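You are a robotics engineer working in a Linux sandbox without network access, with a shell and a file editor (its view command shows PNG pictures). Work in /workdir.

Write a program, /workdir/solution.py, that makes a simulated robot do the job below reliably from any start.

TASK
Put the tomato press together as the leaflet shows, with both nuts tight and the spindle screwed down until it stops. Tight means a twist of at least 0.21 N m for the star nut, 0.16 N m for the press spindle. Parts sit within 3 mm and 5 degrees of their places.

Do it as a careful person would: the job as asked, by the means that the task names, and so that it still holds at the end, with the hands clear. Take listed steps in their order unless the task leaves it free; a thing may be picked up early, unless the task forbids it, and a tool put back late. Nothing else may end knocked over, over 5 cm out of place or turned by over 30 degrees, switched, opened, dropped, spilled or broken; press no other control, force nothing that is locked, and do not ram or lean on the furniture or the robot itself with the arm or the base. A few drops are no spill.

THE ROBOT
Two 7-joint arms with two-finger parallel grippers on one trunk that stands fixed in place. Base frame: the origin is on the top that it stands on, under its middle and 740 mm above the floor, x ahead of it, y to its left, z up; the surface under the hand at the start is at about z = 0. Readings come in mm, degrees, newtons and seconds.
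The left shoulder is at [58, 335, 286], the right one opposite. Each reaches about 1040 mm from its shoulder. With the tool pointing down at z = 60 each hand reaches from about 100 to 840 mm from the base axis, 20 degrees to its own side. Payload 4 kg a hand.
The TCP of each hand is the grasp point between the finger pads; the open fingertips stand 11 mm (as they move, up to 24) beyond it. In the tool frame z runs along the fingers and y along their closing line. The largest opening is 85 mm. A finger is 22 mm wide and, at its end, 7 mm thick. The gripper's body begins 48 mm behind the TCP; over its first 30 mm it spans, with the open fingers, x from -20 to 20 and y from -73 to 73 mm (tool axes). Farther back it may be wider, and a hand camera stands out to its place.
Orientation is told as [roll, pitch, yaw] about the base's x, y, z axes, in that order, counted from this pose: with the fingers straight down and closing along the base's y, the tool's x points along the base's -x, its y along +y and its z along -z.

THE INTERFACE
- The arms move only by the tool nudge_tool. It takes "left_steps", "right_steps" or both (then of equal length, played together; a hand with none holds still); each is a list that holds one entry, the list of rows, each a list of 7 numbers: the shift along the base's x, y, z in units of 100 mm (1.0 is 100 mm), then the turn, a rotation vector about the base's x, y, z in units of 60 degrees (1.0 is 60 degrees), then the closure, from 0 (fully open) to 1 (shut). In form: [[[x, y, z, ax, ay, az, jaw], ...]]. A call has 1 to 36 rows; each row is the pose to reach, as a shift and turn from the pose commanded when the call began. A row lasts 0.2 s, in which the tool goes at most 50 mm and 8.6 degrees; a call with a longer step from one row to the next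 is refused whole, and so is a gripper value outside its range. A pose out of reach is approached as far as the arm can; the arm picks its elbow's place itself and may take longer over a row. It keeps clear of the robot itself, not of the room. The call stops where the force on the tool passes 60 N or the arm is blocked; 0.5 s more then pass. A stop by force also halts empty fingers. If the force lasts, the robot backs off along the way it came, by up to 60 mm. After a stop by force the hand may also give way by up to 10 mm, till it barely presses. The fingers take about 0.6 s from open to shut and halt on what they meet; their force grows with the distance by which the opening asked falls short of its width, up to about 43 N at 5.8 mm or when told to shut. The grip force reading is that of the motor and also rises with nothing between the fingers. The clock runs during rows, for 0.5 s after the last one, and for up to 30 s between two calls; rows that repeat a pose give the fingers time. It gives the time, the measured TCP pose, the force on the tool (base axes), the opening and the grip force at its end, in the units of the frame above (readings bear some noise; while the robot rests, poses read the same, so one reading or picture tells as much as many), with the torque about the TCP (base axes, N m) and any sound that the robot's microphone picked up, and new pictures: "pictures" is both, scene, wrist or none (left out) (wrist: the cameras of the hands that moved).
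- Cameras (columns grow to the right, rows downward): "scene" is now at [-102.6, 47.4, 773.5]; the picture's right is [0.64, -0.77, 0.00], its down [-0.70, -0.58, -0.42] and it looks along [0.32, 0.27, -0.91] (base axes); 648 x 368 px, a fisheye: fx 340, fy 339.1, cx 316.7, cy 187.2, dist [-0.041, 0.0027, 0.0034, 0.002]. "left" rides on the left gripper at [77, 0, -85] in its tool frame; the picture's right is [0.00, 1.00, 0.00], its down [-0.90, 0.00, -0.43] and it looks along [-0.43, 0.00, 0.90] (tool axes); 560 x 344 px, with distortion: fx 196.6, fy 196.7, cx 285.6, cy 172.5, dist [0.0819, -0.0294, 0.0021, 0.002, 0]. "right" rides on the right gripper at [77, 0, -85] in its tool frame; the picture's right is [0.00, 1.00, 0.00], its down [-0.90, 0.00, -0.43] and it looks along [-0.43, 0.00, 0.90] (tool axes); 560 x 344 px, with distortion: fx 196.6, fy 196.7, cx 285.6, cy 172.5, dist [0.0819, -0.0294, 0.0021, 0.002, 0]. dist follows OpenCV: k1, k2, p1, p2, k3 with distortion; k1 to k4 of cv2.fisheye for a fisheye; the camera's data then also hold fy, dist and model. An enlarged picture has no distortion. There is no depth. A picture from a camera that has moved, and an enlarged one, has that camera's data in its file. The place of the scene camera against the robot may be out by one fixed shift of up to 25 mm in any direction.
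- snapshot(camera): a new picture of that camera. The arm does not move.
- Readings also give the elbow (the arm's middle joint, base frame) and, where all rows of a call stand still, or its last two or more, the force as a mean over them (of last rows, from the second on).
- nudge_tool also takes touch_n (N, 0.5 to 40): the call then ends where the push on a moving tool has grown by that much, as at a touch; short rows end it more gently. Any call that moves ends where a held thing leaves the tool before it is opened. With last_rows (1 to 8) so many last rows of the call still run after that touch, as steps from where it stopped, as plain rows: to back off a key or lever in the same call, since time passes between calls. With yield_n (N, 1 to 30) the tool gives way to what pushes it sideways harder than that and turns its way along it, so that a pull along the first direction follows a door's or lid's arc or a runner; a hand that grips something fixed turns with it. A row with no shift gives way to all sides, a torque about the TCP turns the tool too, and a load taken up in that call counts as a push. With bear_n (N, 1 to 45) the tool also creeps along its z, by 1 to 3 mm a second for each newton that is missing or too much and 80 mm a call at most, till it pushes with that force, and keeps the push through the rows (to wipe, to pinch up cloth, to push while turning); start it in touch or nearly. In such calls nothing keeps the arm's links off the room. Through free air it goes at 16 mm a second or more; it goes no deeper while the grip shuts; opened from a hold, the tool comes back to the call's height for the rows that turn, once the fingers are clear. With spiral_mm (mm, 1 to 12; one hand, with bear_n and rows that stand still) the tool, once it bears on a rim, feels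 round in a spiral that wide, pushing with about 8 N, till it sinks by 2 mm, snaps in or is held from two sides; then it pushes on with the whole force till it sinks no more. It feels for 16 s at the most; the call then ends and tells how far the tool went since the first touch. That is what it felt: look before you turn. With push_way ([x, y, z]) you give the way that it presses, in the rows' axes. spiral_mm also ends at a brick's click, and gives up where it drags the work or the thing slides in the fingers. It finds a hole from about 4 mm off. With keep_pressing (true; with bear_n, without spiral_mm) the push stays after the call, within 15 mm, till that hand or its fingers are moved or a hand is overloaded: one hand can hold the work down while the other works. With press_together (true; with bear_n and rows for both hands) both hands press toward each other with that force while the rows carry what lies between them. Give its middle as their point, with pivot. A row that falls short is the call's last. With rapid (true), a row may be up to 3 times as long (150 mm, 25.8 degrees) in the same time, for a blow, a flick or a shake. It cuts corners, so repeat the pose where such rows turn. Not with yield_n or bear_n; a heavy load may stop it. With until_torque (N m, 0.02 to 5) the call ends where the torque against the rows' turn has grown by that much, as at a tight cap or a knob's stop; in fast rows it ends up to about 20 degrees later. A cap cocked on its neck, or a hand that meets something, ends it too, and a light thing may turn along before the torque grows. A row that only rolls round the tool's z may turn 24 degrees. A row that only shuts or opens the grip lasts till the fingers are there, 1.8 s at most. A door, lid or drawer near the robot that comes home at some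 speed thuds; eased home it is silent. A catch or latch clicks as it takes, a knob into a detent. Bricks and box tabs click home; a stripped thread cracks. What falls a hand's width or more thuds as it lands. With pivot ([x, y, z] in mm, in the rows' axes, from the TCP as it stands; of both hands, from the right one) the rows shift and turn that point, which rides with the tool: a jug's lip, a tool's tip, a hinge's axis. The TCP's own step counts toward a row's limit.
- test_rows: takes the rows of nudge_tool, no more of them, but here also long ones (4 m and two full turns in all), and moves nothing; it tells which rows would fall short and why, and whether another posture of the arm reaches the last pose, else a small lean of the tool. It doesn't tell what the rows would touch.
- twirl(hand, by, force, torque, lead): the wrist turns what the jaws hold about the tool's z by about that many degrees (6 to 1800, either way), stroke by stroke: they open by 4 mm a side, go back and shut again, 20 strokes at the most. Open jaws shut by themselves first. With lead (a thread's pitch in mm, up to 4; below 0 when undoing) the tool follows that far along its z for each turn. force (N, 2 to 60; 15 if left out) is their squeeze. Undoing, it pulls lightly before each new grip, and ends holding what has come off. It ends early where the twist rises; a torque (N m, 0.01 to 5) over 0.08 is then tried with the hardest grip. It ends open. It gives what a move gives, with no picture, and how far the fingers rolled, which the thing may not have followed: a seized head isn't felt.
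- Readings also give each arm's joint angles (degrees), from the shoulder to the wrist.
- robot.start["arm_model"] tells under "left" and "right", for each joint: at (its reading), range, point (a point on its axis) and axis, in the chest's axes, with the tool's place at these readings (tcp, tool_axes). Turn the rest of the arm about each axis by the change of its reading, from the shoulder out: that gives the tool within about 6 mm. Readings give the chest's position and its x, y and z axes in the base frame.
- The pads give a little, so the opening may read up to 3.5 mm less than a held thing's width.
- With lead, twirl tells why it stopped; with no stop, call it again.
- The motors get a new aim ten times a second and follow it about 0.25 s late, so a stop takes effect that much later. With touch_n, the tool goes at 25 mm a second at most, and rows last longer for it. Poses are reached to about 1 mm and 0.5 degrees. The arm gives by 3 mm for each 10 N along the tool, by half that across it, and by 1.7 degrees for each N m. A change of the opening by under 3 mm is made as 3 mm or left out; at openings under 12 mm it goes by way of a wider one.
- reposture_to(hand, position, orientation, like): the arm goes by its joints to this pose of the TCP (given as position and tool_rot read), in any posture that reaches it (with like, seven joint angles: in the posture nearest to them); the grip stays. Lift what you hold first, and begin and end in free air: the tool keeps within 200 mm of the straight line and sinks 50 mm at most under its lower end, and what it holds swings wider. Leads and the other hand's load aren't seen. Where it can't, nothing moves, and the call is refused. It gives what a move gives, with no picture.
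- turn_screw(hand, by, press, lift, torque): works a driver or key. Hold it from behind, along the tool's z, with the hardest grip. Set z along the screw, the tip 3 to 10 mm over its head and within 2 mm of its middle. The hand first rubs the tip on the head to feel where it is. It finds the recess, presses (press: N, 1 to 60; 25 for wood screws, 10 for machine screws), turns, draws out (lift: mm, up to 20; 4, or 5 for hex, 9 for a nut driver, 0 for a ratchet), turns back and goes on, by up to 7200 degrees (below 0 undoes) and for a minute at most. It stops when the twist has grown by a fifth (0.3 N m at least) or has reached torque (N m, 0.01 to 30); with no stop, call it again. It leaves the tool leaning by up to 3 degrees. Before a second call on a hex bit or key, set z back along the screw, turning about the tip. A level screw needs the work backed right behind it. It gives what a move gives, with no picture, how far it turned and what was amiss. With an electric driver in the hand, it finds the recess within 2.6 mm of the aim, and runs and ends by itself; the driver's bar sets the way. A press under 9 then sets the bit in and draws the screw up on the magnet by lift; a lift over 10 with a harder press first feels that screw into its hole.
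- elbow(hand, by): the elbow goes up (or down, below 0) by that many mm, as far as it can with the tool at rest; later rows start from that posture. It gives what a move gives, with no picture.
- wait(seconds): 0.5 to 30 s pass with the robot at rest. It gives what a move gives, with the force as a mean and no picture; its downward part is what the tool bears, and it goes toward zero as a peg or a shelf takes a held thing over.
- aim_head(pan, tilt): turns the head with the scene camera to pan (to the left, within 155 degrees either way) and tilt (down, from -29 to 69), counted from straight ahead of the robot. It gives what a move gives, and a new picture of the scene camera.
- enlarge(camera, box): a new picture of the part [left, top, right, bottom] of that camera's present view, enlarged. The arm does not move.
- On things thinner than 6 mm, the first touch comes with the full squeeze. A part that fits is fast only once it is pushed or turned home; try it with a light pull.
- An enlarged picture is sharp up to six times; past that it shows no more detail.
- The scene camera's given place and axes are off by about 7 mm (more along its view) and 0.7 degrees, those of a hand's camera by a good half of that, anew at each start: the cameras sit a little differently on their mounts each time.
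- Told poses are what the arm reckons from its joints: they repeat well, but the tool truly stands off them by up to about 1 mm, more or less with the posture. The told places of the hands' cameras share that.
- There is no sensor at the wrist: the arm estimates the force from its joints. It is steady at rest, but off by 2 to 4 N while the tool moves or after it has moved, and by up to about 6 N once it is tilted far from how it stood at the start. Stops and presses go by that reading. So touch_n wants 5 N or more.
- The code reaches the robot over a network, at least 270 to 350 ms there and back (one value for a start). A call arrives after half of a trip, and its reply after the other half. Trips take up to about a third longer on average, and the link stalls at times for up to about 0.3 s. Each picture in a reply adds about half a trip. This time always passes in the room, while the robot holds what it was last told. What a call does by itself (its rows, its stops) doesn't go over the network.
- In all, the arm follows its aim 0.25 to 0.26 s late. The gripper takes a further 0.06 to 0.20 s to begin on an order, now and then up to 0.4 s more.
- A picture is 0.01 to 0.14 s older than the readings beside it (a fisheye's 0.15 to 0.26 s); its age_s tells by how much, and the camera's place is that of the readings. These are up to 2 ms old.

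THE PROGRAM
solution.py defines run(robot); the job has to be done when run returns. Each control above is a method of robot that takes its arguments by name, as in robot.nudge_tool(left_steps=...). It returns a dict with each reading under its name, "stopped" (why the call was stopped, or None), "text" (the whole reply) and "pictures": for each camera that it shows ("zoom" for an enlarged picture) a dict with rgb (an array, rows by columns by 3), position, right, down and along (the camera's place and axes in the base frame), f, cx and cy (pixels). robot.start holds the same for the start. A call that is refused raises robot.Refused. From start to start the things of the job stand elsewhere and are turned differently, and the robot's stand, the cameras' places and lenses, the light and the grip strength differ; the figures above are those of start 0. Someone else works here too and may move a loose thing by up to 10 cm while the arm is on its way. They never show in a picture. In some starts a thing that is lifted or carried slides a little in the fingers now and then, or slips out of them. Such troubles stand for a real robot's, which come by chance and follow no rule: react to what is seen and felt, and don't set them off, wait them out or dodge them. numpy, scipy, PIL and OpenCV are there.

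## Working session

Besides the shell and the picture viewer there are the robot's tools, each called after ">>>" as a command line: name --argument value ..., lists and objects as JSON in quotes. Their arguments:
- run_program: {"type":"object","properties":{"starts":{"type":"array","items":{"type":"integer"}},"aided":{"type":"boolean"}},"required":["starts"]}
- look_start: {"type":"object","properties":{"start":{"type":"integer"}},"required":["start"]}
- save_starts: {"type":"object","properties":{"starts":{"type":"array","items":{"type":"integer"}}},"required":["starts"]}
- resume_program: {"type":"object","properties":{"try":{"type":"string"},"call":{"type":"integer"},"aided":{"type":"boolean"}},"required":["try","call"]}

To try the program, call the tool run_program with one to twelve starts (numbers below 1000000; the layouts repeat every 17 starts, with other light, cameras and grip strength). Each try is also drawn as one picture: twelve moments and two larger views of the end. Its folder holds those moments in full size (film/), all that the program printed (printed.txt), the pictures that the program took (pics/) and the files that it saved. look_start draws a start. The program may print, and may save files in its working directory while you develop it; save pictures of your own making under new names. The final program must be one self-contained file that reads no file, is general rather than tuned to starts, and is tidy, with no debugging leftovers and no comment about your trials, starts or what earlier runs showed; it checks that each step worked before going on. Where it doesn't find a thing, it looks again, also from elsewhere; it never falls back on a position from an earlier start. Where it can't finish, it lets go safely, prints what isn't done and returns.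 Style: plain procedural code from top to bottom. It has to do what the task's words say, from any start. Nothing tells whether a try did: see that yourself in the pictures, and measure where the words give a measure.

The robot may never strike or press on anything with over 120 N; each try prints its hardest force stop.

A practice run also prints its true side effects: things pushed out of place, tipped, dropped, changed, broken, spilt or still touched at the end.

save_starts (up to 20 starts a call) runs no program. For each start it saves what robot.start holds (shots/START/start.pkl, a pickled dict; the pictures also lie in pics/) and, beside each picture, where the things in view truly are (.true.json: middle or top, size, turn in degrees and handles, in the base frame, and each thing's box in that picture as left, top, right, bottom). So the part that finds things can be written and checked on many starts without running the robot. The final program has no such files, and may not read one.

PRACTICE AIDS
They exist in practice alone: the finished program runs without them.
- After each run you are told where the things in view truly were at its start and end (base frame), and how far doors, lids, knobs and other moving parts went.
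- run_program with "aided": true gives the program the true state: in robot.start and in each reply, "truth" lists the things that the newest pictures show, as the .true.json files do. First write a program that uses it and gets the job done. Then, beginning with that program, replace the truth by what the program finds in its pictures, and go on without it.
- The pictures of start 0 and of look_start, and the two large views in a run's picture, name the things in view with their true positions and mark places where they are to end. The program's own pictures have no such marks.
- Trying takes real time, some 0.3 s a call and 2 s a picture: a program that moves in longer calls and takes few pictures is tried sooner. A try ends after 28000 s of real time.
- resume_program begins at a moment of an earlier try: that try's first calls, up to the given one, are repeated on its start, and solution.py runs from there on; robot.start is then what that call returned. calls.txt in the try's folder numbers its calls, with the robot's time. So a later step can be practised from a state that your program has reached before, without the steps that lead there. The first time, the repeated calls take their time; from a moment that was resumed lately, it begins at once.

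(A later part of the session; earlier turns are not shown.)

```bash
cd /workdir; cat src/j_handle.py
```

```text
# ---------------------------------------------------------------- taking and setting down

def box_round(thing, margin):
    low, high, _ = bounds(thing)
    return grid(*zip(low - margin * (X + Y), high + margin * (X + Y)))


def examine(hand, thing, margin):
    """Look at a thing and at what is around it. Returns whether it is still there."""
    view = look(hand, box_round(thing, margin))
    notice([view], thing, thing['kind'] if thing.get('fallen') else None)
    if known(thing) and thing['kind'] == 'stave' and thing['support'] < 0.8:
        try_propped(thing, view)
    return known(thing)


def feel(hand, goal, newtons=8, via=None):
    """Go slowly to the goal, or till the hand meets something. Returns how far short it ended."""
    start = tool_pose(hand)
    play(hand, line(start, goal, 5) if via is None else line(start, via, 5, 3) + line(via, goal, 5), touch_n=newtons)
    log('  feel', (S['read']['stopped'] or '')[:17], (tool_pose(hand) - goal)[:3, 3], force(hand))  #dev
    return distance(tool_pose(hand), goal)


def draw_back(hand, length=APPROACH):
    play(hand, line(tool_pose(hand), tool_pose(hand) @ shift(0, 0, -length), 20))


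def approach(plan):
    """Look at a thing from above and from near by, and end with the hand before it. Returns the plan as it is then, or None."""
    hand, thing = plan['hand'], plan['thing']
    for height, margin in ((SAFE_HEIGHT, 110), (0, 20), (0, None)):
        tool = thing['pose'] @ plan['grip']['pose']
        near = tool @ shift(0, 0, -APPROACH)
        aim_jaws(hand, plan['grip']['opening'])
        if (distance(tool_pose(hand), near) > 6 or angle(tool_pose(hand), near) > 6) and not go_over(hand, tool, height, APPROACH):
            S['shunned'].append(tool)
            return None
        if margin:
            if not examine(hand, thing, margin):
                return None
            plan = plan_move(hand, thing, plan['task']) or plan['aim'] == DRAGGING and plan_drag(hand, thing, plan['task'])
            if not plan:
                return None
    return plan


def drag(plan):
    """Press the fingertips on a thing and draw it over the table."""
    hand, thing = plan['hand'], plan['thing']
    tool = thing['pose'] @ plan['grip']['pose']
    log(' drag', middle_of(thing), plan['slide'], 'lean', lean(tool), 'open', plan['grip']['opening'], check(thing))  #dev
    if feel(hand, shift(0, 0, -1) @ tool, via=tool @ shift(0, 0, 6 - APPROACH)) < 4:
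        start = tool_pose(hand)
        play(hand, [start] * 4 + line(start, shift(*plan['slide']) @ start, 6), bear_n=9, push_way=[0, 0, -1])
        log('  dragged', (tool_pose(hand) - start)[:3, 3], force(hand), S['read']['stopped'])  #dev
        thing.update(pose=shift(*(tool_pose(hand) - start)[:2, 3]) @ thing['pose'], blur=3.0)
    S['shunned'].append(tool)
    draw_back(hand)
    examine(hand, thing, 80)


def pick(plan):
    """Grip a thing and lift it. Returns whether the hand holds it."""
    hand, thing, grip = plan['hand'], plan['thing'], plan['grip']
    tool, shifts = thing['pose'] @ grip['pose'], way_out(hand, thing, grip)
    log(' pick', thing['kind'], hand, middle_of(thing), 'aim', plan['aim'], 'lean', lean(tool), 'open', grip['opening'], check(thing))  #dev
    if feel(hand, tool, via=tool @ shift(0, 0, 6 - APPROACH)) < 3:
        set_jaws(hand, 0)
        log('  gap', gap(hand), force(hand), (tool_pose(hand) - tool)[:3, 3])  #dev
        if -5 < gap(hand) - grip['width'] < 3:
            thing.update(hand=hand, grip=inv(grip['hold']), width=gap(hand), origin=thing['pose'], fallen=False, doubted=False)
            S['held'][hand] = thing
            corners = [tool_pose(hand)] + [shift(*step) @ tool for step in shifts]
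            play(hand, [pose for a, b in zip(corners[:-1], corners[1:]) for pose in line(a, b, 14)])
            log('  lifted', gap(hand), force(hand), S['read']['left_wrist_torque'])  #dev
            return still_held(hand)
        if gap(hand) < 2.5:
            lose(hand, thing)
        set_jaws(hand, max(grip['opening'], gap(hand) + 6))
    S['shunned'].append(tool)
    draw_back(hand)
    return False


def lose(hand, thing):
    """Note that a part has fallen near the hand and has to be found anew."""
    log('  lost', thing['kind'], gap(hand))  #dev
    forget(thing)
    S['fallen'].add(thing['kind'])
    S['dropped'].append((hand, thing['kind'], tool_pose(hand)[:3, 3]))


def still_held(hand):
    """Whether the load is still between the fingers."""
    if S['held'][hand] and gap(hand) < 2.5:
        lose(hand, S['held'][hand])
        S['held'][hand] = None
    return S['held'][hand] is not None


def fit_load(thing, view):
    """The pose of a thing that may have slid or turned between the pads, and how well the view bears it out."""
    kind, tool = thing['kind'], view['tool']
    shape, slides = LOBED.get(kind, SHAPES[kind]), grid(span(-12, 12, 1), [0], span(-8, 17, 1))
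    pitches = dict(nut=[0], spindle=span(-18, 18, 3)).get(kind, span(-20, 20, 1 if shape['radius'] > 60 else 2))
    spins = dict(nut=span(-21, 21, 3), spindle=span(-28, 28, 7)).get(kind, span(-21, 21, 7) if kind == 'stave' and thing['width'] > 20 else [0])
    turns = grid(pitches, span(-6, 6, 3) if kind == 'spindle' else [0], spins)
    turned = [tool @ turn(Y, pitch) @ turn(X, roll) @ thing['grip'] @ turn(Z, spin) for pitch, roll, spin in turns]
    scores = np.array([edge_scores(shape, pose, slides @ tool[:3, :3].T, view, 1 / grain(view, tool[:3, 3]), 200)[0] for pose in turned])
    scores -= 0.004 * (np.linalg.norm(slides, axis=1) + np.linalg.norm(turns * [1, 1, kind not in LOBED], axis=1)[:, None])
    best = {len(turned) // 2, *np.argsort(-scores.max(1))[:5 + len(turned) // 50]}
    guesses = [tool @ thing['grip']] + [shift(*tool[:3, :3] @ slides[scores[n].argmax()]) @ turned[n] for n in best]
    slack = [1, 0.4, 1] + [0 if kind == 'nut' else 1] * 3  # a nut is too short to show how it leans
    fits = [fit(shape, guess, [view], slack, reaches=(2, 1.4, 1.0, 0.6, 0.4), frame=inv(guess) @ tool) for guess in guesses]
    if kind in LOBED:
        fits = [(pose @ turn(Z, -heading((inv(guesses[0]) @ pose)[:, 0])), support) for pose, support in fits]
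    return max(fits, key=lambda each: each[1] - 0.008 * (angle(each[0], guesses[0]) + distance(each[0], guesses[0])))


def check_load(hand):
    """See how the load sits between the fingers. Returns whether it is there."""
    if not still_held(hand):
        return False
    thing = S['held'][hand]
    corners = apply(thing['grip'], SHAPES[thing['kind']]['corners'])
    view = look(hand, apply(tool_pose(hand), np.vstack([corners + [x, 0, z] for x, z in grid([-13, 13], [-10, 18])])))
    pose, support = fit_load(thing, view)
    change = inv(view['tool']) @ pose @ inv(thing['grip'])  #dev
    log('  load', thing['kind'], change[:3, 3], rotvec(np.eye(4), change), 'support', '%.2f' % support, check(dict(thing, pose=pose)))  #dev
    if support > 0.4:
        thing['grip'] = inv(view['tool']) @ pose
    return True


def let_go(hand, spare):
    """Open the fingers by this much and draw them off the load."""
    thing = S['held'][hand]
    thing.update(pose=tool_pose(hand) @ thing['grip'], hand=None, blur=1.0)
    S['held'][hand] = None
    set_jaws(hand, max(thing['width'] + spare, gap(hand)))
    draw_back(hand)


def carry_over(hand, pose, height):
    """Carry the load to above this pose of it and see how it sits in the hand. Returns whether it got there."""
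    tool = pose @ inv(S['held'][hand]['grip'])
    if go_over(hand, tool, height):
        return check_load(hand)
    if still_held(hand):
        S['shunned'].append(tool)
    return False


def lower(hand, pose):
    """Set the load down at this pose, if the way there is clear and the place is still free."""
    thing = S['held'][hand]
    if not carry_over(hand, pose, SAFE_HEIGHT):
        return
    notice([look(hand)])
    if (pose is thing['origin'] or load_room(hand, thing, pose[None])[0] > 5) and carry_over(hand, pose, 18):
        tool = pose @ inv(thing['grip'])
        play(hand, line(tool_pose(hand), shift(0, 0, 8) @ tool, 10), touch_n=12)
        feel(hand, shift(0, 0, -1.5) @ tool, 6)
        if still_held(hand):
            let_go(hand, 12)
            thing.update(pose=pose, placed=pose is not thing['origin'], fallen=not right_way_up(dict(thing, pose=pose)) and thing['kind'] != 'stave')


def set_down(plan):
    """Put the load on a free place from which it can be taken better; or else back where it was, or else straight down."""
    hand, thing = plan['hand'], plan['thing']
    for attempt in range(6):
        if still_held(hand):
            grip = dict(plan['grip'], hold=inv(thing['grip']))
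            task = plan['task'] if plan['aim'] and attempt < 3 else dict(plan['task'], costs=None)
            pose = best_spot(hand, thing, grip, tool_pose(hand), plan['aim'] or FINAL, task)[0] if things('base') else None
            lower(hand, thing['origin'] if pose is None or attempt == 5 else pose)
    if thing['pose'] is thing['origin']:
        S['shunned'] += [thing['origin'] @ plan['grip']['pose']] * 2
    if still_held(hand):
        feel(hand, shift(0, 0, -lowest(hand, tool_pose(hand))) @ tool_pose(hand))
        let_go(hand, 12)
        lose(hand, thing)


# ---------------------------------------------------------------- mounting

def press_top():
    return max(bounds(thing)[1][2] for thing in things('base') + S['seated'])


def fit_base(pose, view):
    move_press(pose)
    return fit(SHAPES['base'], pose, [view], [3, 3, 1, 0, 0, 2], blocks_of(neighbours(things('base')[0])), (5, 3, 2, 1.2, 0.8, 0.6))


def locate_press(hand, seat):
    """Fit the base closely to a new picture that shows this seat, too. Returns whether it is about where it was thought."""
    base = things('base')[0]
    marks = np.vstack([ring(95, 32, 12), grid([-POST - 12, POST + 12], [0], [14, 112]), seat[:3, 3] + grid(*[[-20, 20]] * 3)])
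    view, level = look(hand, apply(base['pose'], marks)), shift(0, 0, -base['pose'][2, 3]) @ base['pose']
    fits = [fit_base(level, view)]
    for yaw, reach in grid(span(-8, 8, 2), [15, 45]) if fits[0][1] < 0.7 else []:
        shifts, turned = grid(span(-reach, reach, 2.5), span(-reach, reach, 2.5), [0]), level @ turn(Z, yaw)
        scores = edge_scores(SHAPES['base'], turned, shifts, view, 2.5 / grain(view, level[:3, 3]), 300)[0]
        fits.append(fit_base(shift(*shifts[scores.argmax()]) @ turned, view))
    pose, support = max(fits, key=lambda each: each[1])
    log('  base', (pose - level)[:3, 3], rotvec(level, pose), pose[2, 3], 'support', '%.2f' % support, check(dict(base, pose=pose)))  #dev
    if support < 0.55:
        move_press(level)
        notice([look(hand)], base)
        return False
    sort_colours(view)
    base['blur'] = 0.1
    move_press(spout_first(pose, [view]))
    return distance(pose, level) + 2 * angle(pose, level) < 15


def shift_press(plan):
    """Take the press by a post and slide it over the table."""
    hand, grip = plan['hand'], plan['grip']
    aim_jaws(hand, 40)
    for height in (press_top(), 0):
        if not go_over(hand, press_pose() @ grip['pose'], height, APPROACH) or not locate_press(hand, np.eye(4)):
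            return
    tool = press_pose() @ grip['pose']
    log(' shift', plan['slide'], hand, lean(tool))  #dev
    if feel(hand, tool, via=tool @ shift(0, 0, 6 - APPROACH)) < 3:
        set_jaws(hand, 0)
        start = tool_pose(hand)
        log('  gap', gap(hand), force(hand))  #dev
        if abs(gap(hand) - grip['width']) < 4:
            play(hand, line(start, shift(*plan['slide']) @ start, 4))
            log('  shifted', (tool_pose(hand) - start)[:3, 3], force(hand))  #dev
            move_press(shift(*(tool_pose(hand) - start)[:2, 3]) @ press_pose())
        set_jaws(hand, 40)
    draw_back(hand)
    locate_press(hand, np.eye(4))


def off_seat(hand, seat):
    """How far the load is beside its seat, and how far above it."""
    x, y, z = (inv(press_pose()) @ tool_pose(hand) @ S['held'][hand]['grip'])[:3, 3] - seat[:3, 3]
    return np.hypot(x, y), z


def bring_over(hand, seat):
    """Carry the load to just above where it meets the press, by way of a look at both. Returns whether it is there."""
    thing = S['held'][hand]
    for _ in range(3):
        if not things('base') or not carry_over(hand, press_pose() @ seat, press_top() + 14):
            return False
        if locate_press(hand, seat):
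            tool = press_pose() @ seat @ inv(thing['grip'])
            play(hand, line(tool_pose(hand), shift(0, 0, tool_pose(hand)[2, 3] - tool[2, 3]) @ tool, 10))
            return feel(hand, shift(0, 0, ENTRY[thing['kind']] + 7) @ tool) < 3
    return False


def push_home(hand, seat):
    """Lower the load onto its seat; if it catches, feel round for it or try a little aside. Returns whether it went in."""
    thing = S['held'][hand]
    kind, entry = thing['kind'], ENTRY[thing['kind']]
    caught = max(2.5, 0.4 * entry)
    for aside in np.vstack([np.zeros(3), ring(2, 0, 4)[[1, 3, 0, 2]]]):
        if not check_load(hand) or not locate_press(hand, seat):
            return False
        tool = press_pose() @ seat @ shift(*aside) @ inv(thing['grip'])
        play(hand, line(tool_pose(hand), shift(0, 0, entry + 5) @ tool, 10))
        feel(hand, shift(0, 0, -12 if kind in THREADS else -6) @ tool)
        log('  seat height', np.array(off_seat(hand, seat)))  #dev
        # feeling round would swing a stave between the pads
        if still_held(hand) and off_seat(hand, seat)[1] > caught and kind != 'stave':
            play(hand, [tool_pose(hand)] * 3, bear_n=10, spiral_mm=4, push_way=[0, 0, -1])
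            log('  spiral', S['read']['stopped'], (inv(press_pose()) @ tool_pose(hand) @ thing['grip'])[:3, 3] - seat[:3, 3])  #dev
        if still_held(hand) and off_seat(hand, seat)[1] > 2.5:
            feel(hand, shift(0, 0, -7 - off_seat(hand, seat)[1]) @ tool_pose(hand), 12)
        if not still_held(hand):
            return False
        beside, above = off_seat(hand, seat)
        if beside < 7 and -8 < above < caught:
            return True
        play(hand, line(tool_pose(hand), shift(0, 0, entry + 7 - above) @ tool_pose(hand), 8))
    return False


def tighten(hand, thing, seat):
    """Screw down what is between the fingers. Returns whether it stopped, twice running, at the twist that makes it tight."""
    thread, stops = THREADS[thing['kind']], 0
    for _ in range(14):
        stopped = command('twirl', hand=hand, by=400, force=20, torque=thread['torque'], lead=thread['pitch']) or ''
        log('  twirl', S['read']['text'][S['read']['text'].find('fingers rolled'):], (inv(press_pose()) @ tool_pose(hand))[:3, 3] - seat[:3, 3] * [1, 1, 0], joints(hand), check(dict(thing, pose=press_pose() @ seat)))  #dev
        stops = stops + 1 if 'torque asked' in stopped else 0
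        if stops == 2 or 'nothing' in stopped:
            break
        # the wrist strays over many strokes, so the open fingers go back to the thread's axis
        aim_jaws(hand, max(thing['width'] + 10, gap(hand)))
        start = wound_back(hand, thing['kind'], (press_pose() @ seat)[:3, 3])
        play(hand, polar_way(hand, to_polar(hand, tool_pose(hand)), to_polar(hand, start)))
    return stops == 2


def inspect(hand, thing):
    """Where a new picture shows a part that should be on its seat, how well it bears that out, and whether that is off the seat."""
    view = look(hand, box_round(dict(thing, pose=shift(0, 0, 8) @ thing['pose']), 25))
    slack = [0.7, 0.7, 3, 1, 1, 1] if thing['kind'] in THREADS else [3, 3, 3, 2, 2, 2]
    fits = [fit(SHAPES[thing['kind']], shift(0, 0, up) @ thing['pose'], [view], slack, blocks_of(neighbours(thing))) for up in (0, 5, 10, 16, 23)]
    pose, support = max(fits, key=lambda each: each[1] - 0.006 * distance(each[0], thing['pose']))
    off = middle_of(dict(thing, pose=pose)) - middle_of(thing)
    log('  sits', off, lean(pose), 'support', '%.2f' % support, check(thing))  #dev
    return pose, support, support > 0.5 and (np.linalg.norm(off[:2]) > 4 or off[2] > 5.5 or lean(pose) > 5)


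def note_seated(thing, seat, slack=False):
    thing.update(seat=seat, slack=slack)
    S['seated'].append(thing)
    follow_base()


def mount(plan):
    """Put the load on its seat in the press. Returns whether it is there."""
    hand, thing = plan['hand'], plan['thing']
    kind, tight = thing['kind'], False
    seat, cost = best_seat(hand, thing, plan['grip'], tool_pose(hand), plan['task']['seats'])
    if cost > 99:
        return False
    if not bring_over(hand, seat) or not push_home(hand, seat):
        if S['held'][hand]:
            S['dropped'].append((hand, kind, tool_pose(hand)[:3, 3]))  # another part may have fallen in its way
        return False
    if kind in THREADS:
        tight = tighten(hand, thing, seat)
        seat = shift(0, 0, THREADS[kind]['end'] - seat[2, 3]) @ seat
    let_go(hand, 8)
    if kind in THREADS:
        locate_press(hand, seat)
    thing['pose'] = press_pose() @ seat if things('base') else thing['pose']
    pose, support, astray = inspect(hand, thing)
    if tight or support > 0.28 and not astray:
        note_seated(thing, seat, kind in THREADS and (astray or not tight))
    elif astray:
        thing.update(pose=pose, fallen=True)
    else:
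        lose(hand, thing)
    return 'seat' in thing
```

```bash
cd /workdir; cat src/f_move.py src/g_look.py
```

```text
# ---------------------------------------------------------------- room to move

def bounds(thing):
    """The corners of the box round a thing, and the inverse of its pose."""
    if thing.get('bounds', [None])[0] is not thing['pose']:
        corners = apply(thing['pose'], SHAPES[thing['kind']]['corners']).astype(np.float32)
        thing['bounds'] = thing['pose'], corners.min(0), corners.max(0), inv(thing['pose']).astype(np.float32)
    return thing['bounds'][1:]


def room_at(points, skip=(), most=20):
    """How far points are from the nearest thing on the table, up to the most."""
    flat = np.ascontiguousarray(points.reshape(-1, 3).T, np.float32)
    room = np.full(flat.shape[1], most, np.float32)
    low, high = flat.min(1) - most, flat.max(1) + most
    for thing in S['things']:
        first, last, back = bounds(thing)
        if (first > high).any() or (last < low).any() or thing.get('hand') or any(thing is other for other in skip):
            continue
        near = np.flatnonzero(((flat > first[:, None] - most) & (flat < last[:, None] + most)).all(0))
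        local = back[:3, :3] @ flat[:, near] + back[:3, 3:]
        for solid in SHAPES[thing['kind']]['solids'] if len(near) else []:
            close = np.flatnonzero(((local > solid['box'][0] - most) & (local < solid['box'][1] + most)).all(0))
            apart = (solid['planes'][:, :3] @ local[:, close] - solid['planes'][:, 3:]).max(0)
            room[near[close]] = np.minimum(room[near[close]], apart)
    return room.reshape(points.shape[:-1])


def clutter_room(points):
    """How far points are from the low things of no known kind."""
    cells = (points[..., 1::-1] - CELLS[0, :2]) / 5
    return np.maximum(lookup(S['clutter'], cells), points[..., 2] - 25)


def from_rod(points, a, b):
    """How far points are from the straight line between a and b."""
    along = (((points - a) * (b - a)).sum(-1) / np.square(b - a).sum(-1)).clip(0, 1)
    return np.linalg.norm(points - a - along[..., None] * (b - a), axis=-1)


def note_rest(hand):
    """Note where an arm's links are while it waits."""
    tool, places, _ = forward(hand, joints(hand)[None])
    S['rods'][hand] = [(places[0, 1], places[0, 3], 55), (places[0, 3], places[0, 5], 55), (places[0, 5], tool[0, :3, 3], 90)]


def room_from_robot(points, hand):
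    """How far points are from the other arm, where it last came to rest."""
    rods = S['rods'][OTHER_HAND[hand]]
    flat = np.ascontiguousarray(points.reshape(-1, 3).T)
    low, high = flat.min(1) - 130, flat.max(1) + 130
    return np.min([np.full(points.shape[:-1], 99.0)]
                  + [from_rod(points, a, b) - radius for a, b, radius in rods
                     if (np.maximum(a, b) > low).all() and (np.minimum(a, b) < high).all()], 0)


def hand_room(hand, poses, opening, skip=()):
    """The least room around the hand at each of these poses."""
    points, needs = hand_points(int(round(opening)))
    points = apply(poses, points)
    room = np.minimum(room_at(points, skip, 23), clutter_room(points))
    room = np.minimum(room, room_from_robot(points[:, ::3], hand).min(1)[:, None]) - needs
    return np.minimum(room.min(1), np.where(needs > 0, points[..., 2] + 2, 99).min(1))


@functools.cache
def thing_points(kind):
    return skin(SHAPES[kind]['solids'], 9)


def load_room(hand, thing, poses, skip=()):
    """The least room around a carried thing at each of these poses of it."""
    points = apply(poses, thing_points(thing['kind']))
    return np.minimum(room_at(points, [thing, *skip]), room_from_robot(points, hand)).min(1)


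def arm_room(hand, places):
    """The least room around the arm's links, for a stack of joint places."""
    parts = span(0, 1, 0.125)[:, None]
    links = [places[:, None, a] + parts * (places[:, None, b] - places[:, None, a]) for a, b in ((1, 3), (3, 5), (5, 6))]
    points = np.concatenate(links, 1)
    own = [thing for thing in S['things'] if thing.get('arm') == hand]
    room = np.minimum(np.minimum(room_at(points, own, 80), points[..., 2]), room_from_robot(points, hand))
    column = from_rod(links[2], np.r_[arm_foot(hand), 0], np.r_[arm_foot(hand), 300]) - 47
    return np.minimum(room.min(1), column.min(1)) - 50


# ---------------------------------------------------------------- travel

SAFE_HEIGHT = 128.0  # above all that may stand loose on the table


def to_polar(hand, poses):
    """Bearing and distance from the arm's foot, height, the fingers' lean (two parts) and the roll about them."""
    out = poses[..., :2, 3] - arm_foot(hand)
    bearing = heading(out)
    local = Rotation.from_rotvec(-bearing[..., None] * Z, degrees=True).as_matrix() @ poses[..., :3, :3]
    swing = unit(np.cross(-Z, local[..., 2])) * np.degrees(np.arccos(-local[..., 2, 2:].clip(-1, 1)))
    upright = Rotation.from_rotvec(-swing, degrees=True).as_matrix() @ local
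    return np.stack([bearing, np.linalg.norm(out, axis=-1), poses[..., 2, 3], swing[..., 0], swing[..., 1],
                     heading(upright[..., 0])], -1)


def from_polar(hand, polar):
    """The poses for a stack of such figures; at no roll the camera is on the outer side."""
    polar = np.array(polar, float)
    turns = [polar[:, :1] * Z, polar[:, 3:6] * [1, 1, 0], (polar[:, 5:] + 180) * Z]
    bearing, swing, roll = (Rotation.from_rotvec(t, degrees=True).as_matrix() for t in turns)
    poses = np.tile(np.eye(4), (len(polar), 1, 1))
    poses[:, :3, :3] = bearing @ swing @ roll @ DOWN[:3, :3]
    poses[:, :3, 3] = np.r_[arm_foot(hand), 0] + bearing[:, :, 0] * polar[:, 1:2] + polar[:, 2:3] * Z
    return poses


def postures(hand, poses):
    """Elbow-up joint angles for these poses, and what each costs; a pose out of reach costs 999."""
    polar = to_polar(hand, poses)
    q = np.tile([0.0, 30, 0, 90, 0, 60, 0], (len(poses), 1))
    q[:, 0], q[:, 6] = -SIDE[hand] * polar[:, 0], -SIDE[hand] * polar[:, 5].clip(-150, 150)
    q, miss, places = solve(hand, poses, q, 14)
    limits = np.array(S['arm'][hand]['range'], float)
    limits[5, 0] = 0
    spare = np.minimum(q - limits[:, 0], limits[:, 1] - q)
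    room = arm_room(hand, places)
    cost = np.maximum(0, 1 - spare / [20, 20, 100, 30, 60, 20, 25]).sum(1) + np.maximum(0, 1 - room / 25)
    return q, np.where((miss < 0.5) & (spare > [4, 4, 4, 2.2, 4, 4, 4]).all(1) & (room > 4), cost, 999)


def links_are_clear(hand, places):
    """Whether the arm's links have room all through these postures; they need less if they start with little."""
    room = arm_room(hand, places)
    return room.min() > min(room[0] - 8, 0)


def follows(hand, poses, q):
    """The joint angles after these poses if the arm can follow them from q, else None."""
    q, trail = q[None], [forward(hand, q[None])[1][0]]
    for pose in poses:
        q, miss, places = solve(hand, pose, q, 4)
        if miss[0] > 1.5:
            return None
        trail.append(places[0])
    return q[0] if links_are_clear(hand, np.array(trail)) else None


def way_room(hand, poses):
    """The least room around the hand and its load at each pose."""
    room = np.minimum(hand_room(hand, poses, max(gap(hand), 85 * (1 - S['jaw'][hand]))), poses[:, 2, 3] - 20)
    thing = S['held'][hand]
    if thing:
        carried = poses @ thing['grip']
        room = np.min([room, load_room(hand, thing, carried), apply(carried, SHAPES[thing['kind']]['corners'])[..., 2].min(1)], 0)
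    return room


def is_clear(hand, poses, growth=0.25):
    """Whether the hand has room on this way; it needs less near the ends if it is tight there."""
    room = way_room(hand, poses)
    needs = [min(room[end], 6) - 2 + growth * (distance(poses, poses[end]) + angle(poses, poses[end])) for end in (0, -1)]
    return (room >= np.minimum(np.minimum(*needs), 16)).all()


def lowest(hand, tool):
    """The height of the lowest point of the hand and its load."""
    points, thing = hand_points(int(round(gap(hand))))[0], S['held'][hand]
    if thing:
        points = np.vstack([points, apply(thing['grip'], SHAPES[thing['kind']]['corners'])])
    return apply(tool, points)[:, 2].min()


def eased(fine):
    """Rows along these closely spaced poses that start and end gently."""
    length = np.r_[0, np.cumsum(np.maximum(distance(fine[:-1], fine[1:]) / 43, angle(fine[:-1], fine[1:]) / 7.2))]
    steps = np.r_[0.4, np.ones(max(0, int(np.ceil(length[-1] - 1.25)))), 0.6, 0.25]
    index = np.interp(np.cumsum(steps) / steps.sum() * length[-1], length, np.arange(len(fine)))
    return list(fine[np.round(index).astype(int)]) if length[-1] > 0.005 else []


def polar_way(hand, first, last):
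    """Rows round the arm's foot, from one set of polar figures to another."""
    return eased(from_polar(hand, first + span(0, 1, 0.002)[:, None] * (last - first)))


def way_up(hand, pose, q, height):
    """The end of a straight way up from this pose, with nothing lower than the height, and the joint angles there; or None."""
    rise = height - lowest(hand, pose)
    if rise <= 0:
        return pose, q
    outward, back = unit(pose[:3, 3] * [1, 1, 0] - np.r_[arm_foot(hand), 0]), -pose[:3, 2] * [1, 1, 0]
    across = np.cross(Z, outward)
    for aside in (0 * X, back, -0.5 * outward, 0.5 * outward, 0.6 * across, -0.6 * across, 2 * back, -1.2 * outward, 1.2 * outward):
        top = shift(*rise * (Z + aside)) @ pose
        poses = np.array([pose] + line(pose, top, 20))
        angles = follows(hand, poses, q)
        if angles is not None and is_clear(hand, poses, 0):
            return top, angles
    return None


def way_by_rows(hand, start, goal, q, like, heights):
    """The shortest clear way round the arm's foot, at one of the heights, that ends near a posture; or None."""
    first, last = to_polar(hand, start), to_polar(hand, goal)
    last[5] += 360 * np.round((first[5] - SIDE[hand] * (like[6] - q[6]) - last[5]) / 360)
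    for height in heights:
        stops = [first] + [np.r_[end[:2], height, end[3:]] for end in (first, last) if height] + [last]
        poses = [pose for a, b in zip(stops[:-1], stops[1:]) for pose in polar_way(hand, a, b)]
        if is_clear(hand, np.array([start] + poses + [goal])):
            angles = follows(hand, poses, q)
            if angles is not None and np.abs(angles - like)[[1, 3, 5]].max() < 8 and np.abs(angles - like).max() < 40:
                return poses
    return None


def way_by_joints(hand, start, goal):
    """Postures that lead from one to another, if need be by way of a raised or a folded arm; or None."""
    stops = [[None] + [np.r_[-SIDE[hand] * to_polar(hand, forward(hand, q[None])[0][0])[0], middle, q[6]]
                       for middle in ([-2, 0, 84, 0, 88], [-24, 0, 112, 0, 92])] for q in (start, goal)]
    ways = [[q for q in (start, first, last, goal) if q is not None] for first in stops[0] for last in stops[1]]
    for way in sorted(ways, key=lambda way: np.abs(np.diff(way, axis=0)).max(1).sum()):
        legs = list(zip(way[:-1], way[1:]))
        tools, places, _ = forward(hand, np.vstack([np.linspace(a, b, 2 + int(np.abs(b - a).max() / 3)) for a, b in legs]))
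        if is_clear(hand, tools) and links_are_clear(hand, places):
            return [q for a, b in legs for q in np.linspace(a, b, 2 + int(np.abs(b - a)[:6].max() / 60))[1:]]
    return None


def reposture(hand, q):
    """Move the arm by its joints. Returns whether it got there."""
    pose = forward(hand, q[None])[0][0]
    orientation = Rotation.from_matrix(pose[:3, :3] @ DOWN[:3, :3]).as_euler('xyz', degrees=True)
    return not command('reposture_to', hand=hand, position=pose[:3, 3].tolist(), orientation=orientation.tolist(), like=q.tolist())


def straight(a, b):
    return eased(np.array([a] + line(a, b, 1, 0.2)))


def travel(hand, goal, like=None):
    """Take the hand to the goal through free air, to end near a posture. Returns whether it got there."""
    if arm_room(hand, forward(hand, joints(hand)[None])[1])[0] < 0:
        command('elbow', hand=hand, by=60)
        log('  elbow', joints(hand), arm_room(hand, forward(hand, joints(hand)[None])[1]), S['read']['text'][:150])  #dev
    start = tool_pose(hand)
    like = postures(hand, goal[None])[0][0] if like is None else like
    poses = way_by_rows(hand, start, goal, joints(hand), like, [None])
    if poses is None:
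        up, down = way_up(hand, start, joints(hand), SAFE_HEIGHT), way_up(hand, goal, like, SAFE_HEIGHT)
        if not up:
            draw_back(hand)
        if not up or not down:
            log('  no way', 'up' if not up else 'down', to_polar(hand, start), to_polar(hand, goal))  #dev
            return False
        top = max(up[0][2, 3], down[0][2, 3])
        across = way_by_rows(hand, up[0], down[0], up[1], down[1], [None, top] + [z for z in (200, 270, 350, 430) if z > top + 20])
        if across is None:
            stops = way_by_joints(hand, up[1], down[1])
            log('  by joints', stops and len(stops), joints(hand).round(), like.round())  #dev
            if not stops or play(hand, straight(start, up[0])) or not all(reposture(hand, q) for q in stops):
                return False
            poses = straight(tool_pose(hand), goal)
        else:
            poses = straight(start, up[0]) + across + straight(down[0], goal)
    return not play(hand, poses) and distance(tool_pose(hand), goal) < 6


def go_over(hand, tool, height, back=0.0):
    """Travel to above this pose of the tool, drawn back along the fingers, with nothing lower than the height."""
    near = tool @ shift(0, 0, -back)
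    q = follows(hand, line(tool, near), postures(hand, tool[None])[0][0])
    top = q is not None and way_up(hand, near, q, height)
    return bool(top) and travel(hand, *top)


# ---------------------------------------------------------------- looking

def camera_pose(picture):
    pose = shift(*picture['position'])
    pose[:3, :3] = np.array([picture['right'], picture['down'], picture['along']]).T
    return pose


def make_view(hand, tool, picture, opening):
    """A picture with its camera's place; 'open' marks the pixels that the hand leaves free."""
    camera = tool @ S['camera'][hand]
    view = dict(eye=camera[:3, 3], axes=camera[:3, :3], f=picture['f'], centre=np.array([picture['cx'], picture['cy']]) - 0.5,
                tone=tones(picture['rgb']), tool=tool, hand=hand)
    view['rgb'] = picture['rgb']  #dev
    view['open'] = np.pad(np.ones(np.array(picture['rgb'].shape[:2]) - 4, np.uint8), 2)
    if opening is not None:
        view['open'] &= ~covered(view, [(hand_solids(opening, 15)[:7] + [cuboid(0, 38, -24, 24, -100, -66)], tool)], 2)
    return view


def look(hand, points=None):
    """A view from the hand's camera, enlarged so far that it still holds these points."""
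    lens = S['robot'].start['pictures'][hand]
    size = np.array(lens['rgb'].shape[1::-1])
    low, high = np.zeros(2), size
    if points is not None:
        local = apply(inv(tool_pose(hand) @ S['camera'][hand]), points)
        pixels = (1.03 * lens['f'] * local[:, :2] / np.maximum(local[:, 2:], 1) + [lens['cx'], lens['cy']]).clip(0, size)
        half = size / 2 * np.clip(((np.ptp(pixels, axis=0) + 8) / size).max(), 1 / 6, 1)
        middle = ((pixels.min(0) + pixels.max(0)) / 2).clip(half, size - half)
        low, high = middle - half, middle + half
    reply = S['robot'].enlarge(camera=hand, box=np.round(np.r_[low, high]).astype(int).tolist())
    for thing in filter(None, S['held'].values()):
        thing['pose'] = tool_pose(thing['hand']) @ thing['grip']
    keep(hand, reply)  #dev
    return make_view(hand, tool_pose(hand), reply['pictures']['zoom'], gap(hand))


def true_camera(hand, picture):
    """Where the camera sits on the tool, from a picture of the open fingers."""
    view, marks = make_view(hand, tool_pose(hand), picture, None), finger_marks()
    shifts = grid(*[span(-14, 14, 0.9)] * 3)
    best = shifts[edge_scores(marks, view['tool'], shifts @ view['tool'][:3, :3].T, view, 3, 200)[0].argmax()]
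    seen, support = fit(marks, view['tool'] @ shift(*best), [view], [2, 2, 2, 0.15, 0.15, 0.15], reaches=(1, 0.7, 0.5, 0.4))
    return inv(seen) @ view['tool'] @ S['camera'][hand], support
```

```bash
cd /workdir; cat src/a_head.py src/e_parts.py src/d_arm.py
```

```text
"""Put the tomato press together: plate, thrust block, ten staves, hoop, yoke, two nuts, spindle.

Lengths are in mm and angles in degrees. A pose is a 4x4 matrix in the robot's base frame.
"""
import functools

import cv2
import numpy as np
from scipy.spatial.transform import Rotation

cv2.setNumThreads(1)

S = {}  # everything that the program knows; filled in by run()

X, Y, Z = np.eye(3)
DOWN = np.diag([-1.0, 1.0, -1.0, 1.0])  # the tool with its fingers straight down


# ---------------------------------------------------------------- poses

def shift(x=0.0, y=0.0, z=0.0):
    pose = np.eye(4)
    pose[:3, 3] = x, y, z
    return pose


def turn(axis, degrees):
    return twist(np.r_[0, 0, 0, np.asarray(axis, float) * np.radians(degrees)])


def twist(six):
    """The pose with this shift and this rotation vector (radians)."""
    pose = shift(*six[:3])
    pose[:3, :3] = cv2.Rodrigues(np.array(six[3:], float))[0]
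    return pose


def inv(pose):
    return np.linalg.inv(pose)


def apply(pose, points):
    """Points carried by one pose, or by each of a stack of poses."""
    return points @ np.swapaxes(pose[..., :3, :3], -1, -2) + pose[..., None, :3, 3]


def unit(v):
    return v / np.maximum(np.linalg.norm(v, axis=-1, keepdims=True), 1e-9)


def rotvec(a, b):
    """The turn from pose a to pose b, about the base's axes, in degrees."""
    r = b[..., :3, :3] @ np.swapaxes(a[..., :3, :3], -1, -2)
    sine = np.stack([r[..., 2, 1] - r[..., 1, 2], r[..., 0, 2] - r[..., 2, 0], r[..., 1, 0] - r[..., 0, 1]], -1) / 2
    size = np.arctan2(np.linalg.norm(sine, axis=-1), (np.trace(r, axis1=-2, axis2=-1) - 1) / 2)
    return np.degrees(unit(sine + 2e-9 * Z) * size[..., None])


def distance(a, b):
    return np.linalg.norm(a[..., :3, 3] - b[..., :3, 3], axis=-1)


def angle(a, b):
    return np.linalg.norm(rotvec(a, b), axis=-1)


def lean(pose):
    """How far the pose's z axis is from plumb, up or down."""
    return np.degrees(np.arccos(np.minimum(np.abs(pose[..., 2, 2]), 1)))


def tilt_of(pose):
    """How far the pose's z axis is from straight up."""
    return np.degrees(np.arccos(np.clip(pose[..., 2, 2], -1, 1)))


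def heading(v):
    return np.degrees(np.arctan2(v[..., 1], v[..., 0]))


def wrap(degrees):
    return (degrees + 180) % 360 - 180


def grid(*axes):
    return np.stack(np.meshgrid(*axes, indexing='ij'), -1).reshape(-1, len(axes)).astype(float)


def span(low, high, step):
    return np.linspace(low, high, int(np.ceil((high - low) / step)) + 1)


def ring(radius, z=0.0, corners=32, phase=0.0):
    a = np.radians(phase + np.arange(corners) * 360 / corners)
    return np.c_[radius * np.cos(a), radius * np.sin(a), np.full(corners, float(z))]



# ---------------------------------------------------------------- the things

FLOOR = 18.0  # the inside of the base, above the table
POCKET = 61.2  # from the base's middle to that of a pocket
POST = 135.0  # from the base's middle to a post
POST_TOP = 88.2
TABLE_DEPTH = 814.0
STRETCH = 1300.0  # the length of table, from the wall, that the press's parts are laid out on


def circle(radius, z, corners=16, x=0.0):
    return closed(ring(radius, z, corners) + x * X), Z


def base_shape():
    """x runs along the posts and the spout points along -y."""
    solids = [drum(92, 0, 32, None, '', corners=24), drum(72, 32, 42, None, '', corners=10),
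              cuboid(-20, 20, -114, -88, 0, 31, None, '')]
    lines = [(ring(radius, 32.3, 24, -75)[:-1], Z) for radius in (92.3, 87.7)] + [circle(73.7, 42.5, 10)]
    for k in range(10):
        outer, tab = np.array([[67.5, -18, 42.5], [67.5, 18, 42.5]]), closed(oblong(52, 54.9, -13.2, 13.2, 42.4))
        lines += [(apply(turn(Z, 18 + 36 * k), polygon), Z) for polygon in (outer, tab)]
    for side in (1, -1):
        solids += [cuboid(side * 92, side * 151, -22.4, 22.4, 0, 13.6, None, 'h'),
                   drum(9, 13.6, POST_TOP, None, 'sh', side * POST, 16), drum(3.9, POST_TOP, 112.1, None, 'sh', side * POST, 12)]
        lines.append((np.array([[side * 23.3, -87, 32.3], [side * 9.5, -113, 32.3]]), Z))
    tops = np.vstack([ring(80, 32.5, 16), ring(35, 42.5, 8), grid([-140, -110, 110, 140], [-14, 14], [14])])
    return make_shape(solids, lines, spots=[(tops, Z, RED)])


def yoke_shape():
    solids, lines = [drum(15.8, 39, 64, RED, corners=24)], [circle(7.7, 64)]
    for side in (1, -1):
        solids += [cuboid(side * 96, side * 150, -13.1, 13.1, 0, 11.8, RED),
                   slab([(side * x, z) for x, z in ((84, 0), (98, 0), (88, 49), (78, 55.5), (78, 40))], 11.3, RED),
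                   slab([(side * x, z) for x, z in ((10, 40), (78, 40), (78, 55.5), (10, 59.8))], 11.3, RED, 'lh')]
        lines.append(circle(4.3, 11.8, 12, side * POST))
    return make_shape(solids, lines, 3)


def hoop_shape():
    """Segments of a ring; only the round edges show."""
    outer, inner = closed(ring(74.3, 0, 24)), closed(ring(55.5, 0, 24))
    sections = [np.array([a + 12 * Z, b, b + 16 * Z, a + 16 * Z]) for a, b in zip(inner, outer)]
    shape = make_shape([drum(74, 0, 16, corners=48)], [circle(55.5, 16, 48)], spots=[(ring(65, 16, 20), Z, PALE | DARK)])
    return dict(shape, solids=[loft(a, b) for a, b in zip(sections[:-1], sections[1:])])


def stave_shape():
    """x runs across its width and z along its length. The ends are tapered, from shoulders that show only faintly."""
    body = cuboid(-16, 16, -5, 5, -46, 46, WOOD, 's')
    ends = [loft(oblong(-16, 16, -5, 5, side * 46), oblong(-14.2, 14.2, -3.2, 3.2, side * 50), edges='sh') for side in (1, -1)]
    lines = []
    for end in ends:
        for (a, b), flat, taper in zip(zip(end['low'], np.roll(end['low'], -1, 0)), body['normals'], end['normals']):
            lines += [(np.array([a, b]), flat, taper), (np.array([0.64 * a + 0.36 * b, 0.36 * a + 0.64 * b]), flat)]
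    spots = [(grid([-8, 0, 8], [0], [50 * side]), side * Z, WOOD) for side in (1, -1)]
    return dict(make_shape([body] + ends, lines, 1.0, spots, 22), solids=[cuboid(-15.9, 15.9, -4.9, 4.9, -48, 48)])


def rack_shape():
    slots = [(closed(oblong(x - 17.2, x + 17.2, y - 6, y + 6, 26)), Z) for x, y in grid(span(-96, 96, 48), [-30, 30])]
    return make_shape([cuboid(-121.7, 121.7, -48, 48, 0, 26, BROWN)], slots)


def leaflet_shape():
    """The board leans back along x from its front edge."""
    board = np.array([[0, -210, 1], [0, 210, 1], [143, 210, 265], [143, -210, 265.0]])
    margin = np.array([[143 * part, y, 265 * part] for part, y in grid([0.06, 0.35, 0.65, 0.94], [-195, -105, 0, 105, 195])])
    return make_shape([slab([(-3, 0), (195, 0), (146, 280)], 213, None, '')], [(closed(board), Z)], 8, [(margin, Z, PALE | DARK)])


def room_shape():
    """From the table's rear corner at the wall: x runs to the railing and y into the wall."""
    outline = oblong(0, TABLE_DEPTH, -1900, 0, 0)[[0, 3, 2, 1]]
    wall, railing = cuboid(-1500, 1500, 0, 900, -100, 2000, None, ''), cuboid(TABLE_DEPTH + 15, TABLE_DEPTH + 200, -3000, 0, -100, 320, None, '')
    return make_shape([wall, railing], [(outline + 0.5 * Z, Z)], 20)


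def trunk_shape():
    mast = loft(oblong(-45, 25, -18, 18, 110), oblong(-190, -50, -25, 25, 850))
    return make_shape([drum(54, 0, 85, corners=16), cuboid(-125, 72, -33, 33, 80, 115), mast], step=500)


def knob_shape():
    low, shoulder, top = lobed(27, 2.7, 6, 58), lobed(27, 2.7, 6, 70.7), lobed(24.3, 2.45, 6, 74)
    solids = [drum(6.6, 1.5, 58, None, 's', corners=24), loft(low, shoulder, True, None, 'ls'), loft(shoulder, top, True, None, 'lh')]
    return make_shape(solids, [(closed(ring(6.0, 0, 72)), Z)], 1.6)


def star_shape():
    solids = [drum(9, 0, 8, None, 'ls', corners=16), drum(13.5, 8.2, 22, None, ''), loft(lobed(15, 1.4, 8, 8.2), lobed(15, 1.4, 8, 22), True)]
    return make_shape(solids, [circle(4, 22)], 1.0)


def finger_marks():
    """Edges of the open gripper that its own camera sees."""
    marks = [[[11, 44, 6], [11, 44, -26.5], [11, 49.1, -26.5], [11, 49.1, 7.3], [11, 44, 7.3]],
             [[-11, 42.6, 6], [-11, 42.6, -20]], [[7, 42.6, 11.1], [-6, 42.6, 11.1]],
             [[11, 0, -51], [11, 7.8, -48.9], [11, 15.1, -48.9], [11, 15.1, -51.4]],
             closed(ring(1.33, 0, 8))[:, [2, 0, 1]] + [11, 33.7, -53.5]]
    return make_shape([cuboid(-1, 1, -1, 1, -200, -199, None, '')],
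                      [(np.array(mark, float) * [1, side, 1], X) for mark in marks for side in (1, -1)], 1.5)


SHAPES = dict(
    base=base_shape(), yoke=yoke_shape(), hoop=hoop_shape(), stave=stave_shape(), rack=rack_shape(),
    leaflet=leaflet_shape(), room=room_shape(), trunk=trunk_shape(), column=make_shape([drum(47, 0, 300, corners=12)], step=500),
    plate=make_shape([drum(50.5, 0, 12.2, WOOD), drum(16, 12.2, 55, WOOD), drum(6, 55, 66, None, 'ls', corners=16)],
                     [circle(4.5, 68)], 2.5),
    block=make_shape([drum(20, 0, 43, WOOD), drum(17, 43, 44.8, PALE | DARK, 'h')], step=2),
    holder=make_shape([drum(30, 0, 35, BROWN)], [circle(7.5, 35)], 3),
    nut=make_shape([drum(9, 0, 8, None, 'ls', corners=16), drum(9.7, 6.8, 8, None, '', corners=16), drum(14.3, 8, 22, DARK)],
                   [circle(3.9, 22, 12), (circle(4.4, 0, 12)[0], -Z)], 1.5,
                   [(ring(6.8, 0, 6), -Z, WOOD | BROWN | OTHER), (ring(12, 8, 8), -Z, DARK)]),
    spindle=make_shape([drum(6, 0, 50, None, 'ls', corners=16), drum(10, 50, 57.4, None, '', corners=12),
                        drum(25.7, 57.4, 71.4, DARK), drum(23, 71.4, 74, DARK, 'h')], step=2))
LOBED = dict(spindle=knob_shape(), nut=star_shape())  # with their lobes, which tell when they are held close to the camera


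def resting(kind, rotation, support=0.0):
    """The pose of a thing so turned, with its middle over the origin and its lowest point at the support's height."""
    middle = apply(rotation, SHAPES[kind]['middle'][None])[0]
    return shift(-middle[0], -middle[1], support - apply(rotation, SHAPES[kind]['corners'])[:, 2].min()) @ rotation


# for each kind: a colour that it shows at a point, and the turn after which it looks the same
SIGNS = dict(base=(RED, (80, 0, 32), 360), yoke=(RED, (40, 0, 55), 180), rack=(BROWN, (0, 0, 26), 180),
             plate=(WOOD, (0, 0, 12), 0), hoop=(PALE | DARK, (65, 0, 16), 0), block=(WOOD | PALE, (0, 0, 30), 0),
             holder=(BROWN, (17, 0, 35), 0), spindle=(DARK, (0, 0, 64), 360), nut=(DARK, (0, 0, 15), 0),
             stave=(WOOD, (0, 0, 0), 180))
# the ways a kind may rest, if not just upright on the table: its tilt about x and the height of its support
LYING = 71.6
RESTS = dict(spindle=[(LYING, 0), (0, 4)], yoke=[(0, 0), (86, 0), (-86, 0)], stave=[(90, 0), (90, 12), (90, 26), (0, 0)])
# the tilts at which a part may come to rest on the bare table after a fall
TOPPLED = dict(plate=[0, 129], block=[0, 90, 180], stave=[0, 90, 180], hoop=[0], yoke=[0, 86], nut=[0, 54, 90, 180], spindle=[LYING, 180])
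ROUND = ('plate', 'block', 'hoop', 'holder', 'nut', 'spindle')
COUNTS = dict(base=1, yoke=1, rack=1, plate=1, hoop=1, block=1, holder=1, spindle=1, nut=2, stave=10)

MAP_SIZE = 420  # the table's map, in cells of 5 mm
CELLS = grid(np.arange(MAP_SIZE) * 5 - 700, np.arange(MAP_SIZE) * 5 - 700, [0])

ENTRY = dict(plate=23, block=13, stave=23, hoop=12, yoke=24, nut=3, spindle=3)  # how far over its seat a part first meets the press
# the thread's pitch, the twist (N m) that leaves it safely tight, the part's height in the end and that of the fingertips that turn it
THREADS = dict(nut=dict(pitch=1.25, torque=0.32, end=POST_TOP + 12, tips=110), spindle=dict(pitch=4.0, torque=0.26, end=FLOOR + 107.5, tips=180))


def seats_for(kind, place=0):
    """The poses, in the base's frame, that a part may have in the press; place tells which pocket or post."""
    if kind == 'stave':
        return np.array([turn(Z, 18 + 36 * place) @ shift(POCKET, 0, FLOOR + 50) @ turn(Z, yaw) @ turn(X, tilt)
                         for yaw, tilt in grid([90, 270], [0, 180])])
    x, z = dict(plate=(0, FLOOR), block=(0, FLOOR + 57), hoop=(0, FLOOR + 86), yoke=(0, POST_TOP),
                nut=(POST * (1 - 2 * place), 109), spindle=(0, POST_TOP + 62))[kind]
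    return np.array([shift(x, 0, z) @ turn(Z, yaw) for yaw in range(0, 360, 180 if kind == 'yoke' else 15)])

# ---------------------------------------------------------------- the arms

SIDE = {'left': 1, 'right': -1}
OTHER_HAND = {'left': 'right', 'right': 'left'}


def arm_foot(hand):
    return np.array(S['arm'][hand]['point'][0][:2])


@functools.cache
def joint_table(hand):
    """For each joint: its reading in the arm's model, a point on its axis, the axis, and that as a cross product."""
    model = S['arm'][hand]
    axes = unit(np.array(model['axis'], float))
    return [(at, np.array(point), axis, np.cross(np.eye(3), axis)) for at, point, axis in zip(model['at'], model['point'], axes)]


def forward(hand, q):
    """Tool poses, joint places and joint axes for a stack of joint angles."""
    rot, move = np.eye(3) * np.ones((len(q), 1, 1)), S['chest']
    places, axes = np.zeros((2, len(q), 7, 3))
    for j, (at, point, axis, cross) in enumerate(joint_table(hand)):
        places[:, j], axes[:, j] = rot @ point + move, rot @ axis
        a = np.radians(q[:, j] - at)[:, None, None]
        rot = rot + rot @ (np.sin(a) * cross + (1 - np.cos(a)) * (cross @ cross))
        move = places[:, j] - rot @ point
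    tool = np.eye(4) * np.ones((len(q), 1, 1))
    tool[:, :3, :3] = rot @ np.array(S['arm'][hand]['tool_axes']).T
    tool[:, :3, 3] = rot @ np.array(S['arm'][hand]['tcp']) + move
    return tool, places, axes


def solve(hand, goals, q, rounds):
    """Joint angles for the goals by least joint motion from q, as the arm itself finds them."""
    limits = np.array(S['arm'][hand]['range']) + [2, -2]
    limits[3, 0] = 14
    for n in range(rounds + 1):
        tool, places, axes = forward(hand, q)
        error = np.hstack([(goals[..., :3, 3] - tool[:, :3, 3]) / 300, np.radians(rotvec(tool, goals))])
        if n == rounds or np.abs(error).max() < 2e-4:
            return q, 300 * np.linalg.norm(error, axis=1), places
        jac = np.concatenate([np.cross(axes, tool[:, None, :3, 3] - places) / 300, axes], 2)
        step = (jac @ np.linalg.solve(np.swapaxes(jac, 1, 2) @ jac + 5e-4 * np.eye(6), error[..., None]))[..., 0]
        step *= np.minimum(1, 0.4 / np.maximum(np.abs(step).max(1, keepdims=True), 1e-9))
        q = np.clip(q + np.degrees(step), limits[:, 0], limits[:, 1])


def tool_pose(hand):
    pose = shift(*S['read'][hand + '_position'])
    pose[:3, :3] = Rotation.from_euler('xyz', S['read'][hand + '_tool_rot'], degrees=True).as_matrix() @ DOWN[:3, :3]
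    return pose


def joints(hand):
    return np.array(S['read'][hand + '_joint angles'], float)


def gap(hand):
    return S['read'][hand + '_finger_gap']


def force(hand):
    return np.array(S['read'][hand + '_wrist_force'], float)


def line(a, b, mm=46.0, degrees=8.0):
    """Poses along the straight way from a to b, without a itself."""
    rot = rotvec(a, b)
    count = int(max(1, np.ceil(distance(a, b) / mm), np.ceil(np.linalg.norm(rot) / degrees)))
    poses = []
    for part in np.arange(1, count + 1) / count:
        pose = twist(np.r_[0, 0, 0, np.radians(rot) * part]) @ a
        pose[:3, 3] = a[:3, 3] + part * (b[:3, 3] - a[:3, 3])
        poses.append(pose)
    return poses



def command(name, **arguments):
    """Work one of the robot's controls. Returns why it stopped short or was refused, if so."""
    try:
        S['read'] = getattr(S['robot'], name)(**arguments)
    except S['robot'].Refused as refusal:
        log('  REFUSED', name, refusal)  #dev
        return str(refusal)
    if S['read']['stopped'] and 'as was asked' not in S['read']['stopped']: log('  STOPPED', name, S['read']['stopped'])  #dev
    if 'sound' in S['read']['text'] or 'heard' in S['read']['text']: log('  SOUND', S['read']['text'][-200:])  #dev
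    return S['read']['stopped']


def play(hand, poses, **options):
    """Send the hand through these poses. Returns why it stopped short, if it did."""
    poses = np.array(poses)
    while len(poses):
        start = tool_pose(hand)
        rows = np.c_[(poses[:36, :3, 3] - start[:3, 3]) / 100, rotvec(start, poses[:36]) / 60]
        steps = np.diff(np.vstack([np.zeros(6), rows]), axis=0)
        allowed = (np.linalg.norm(steps[:, :3], axis=1) < 0.499) & (np.linalg.norm(steps[:, 3:], axis=1) < 0.143)
        count = np.r_[allowed, False].argmin()
        if not count:
            return 'the arm fell short'
        rows = np.c_[rows[:count], np.full(count, S['jaw'][hand])]
        stopped = command('nudge_tool', **{hand + '_steps': [rows.tolist()]}, **options)
        if stopped:
            return stopped
        poses = poses[count:]
    return None


def aim_jaws(hand, opening):
    """The opening that the hand takes up during its next move."""
    S['jaw'][hand] = float(np.clip(1 - opening / 85, 0, 1))


def set_jaws(hand, opening):
    aim_jaws(hand, opening)
    play(hand, [tool_pose(hand)] * 2)
```

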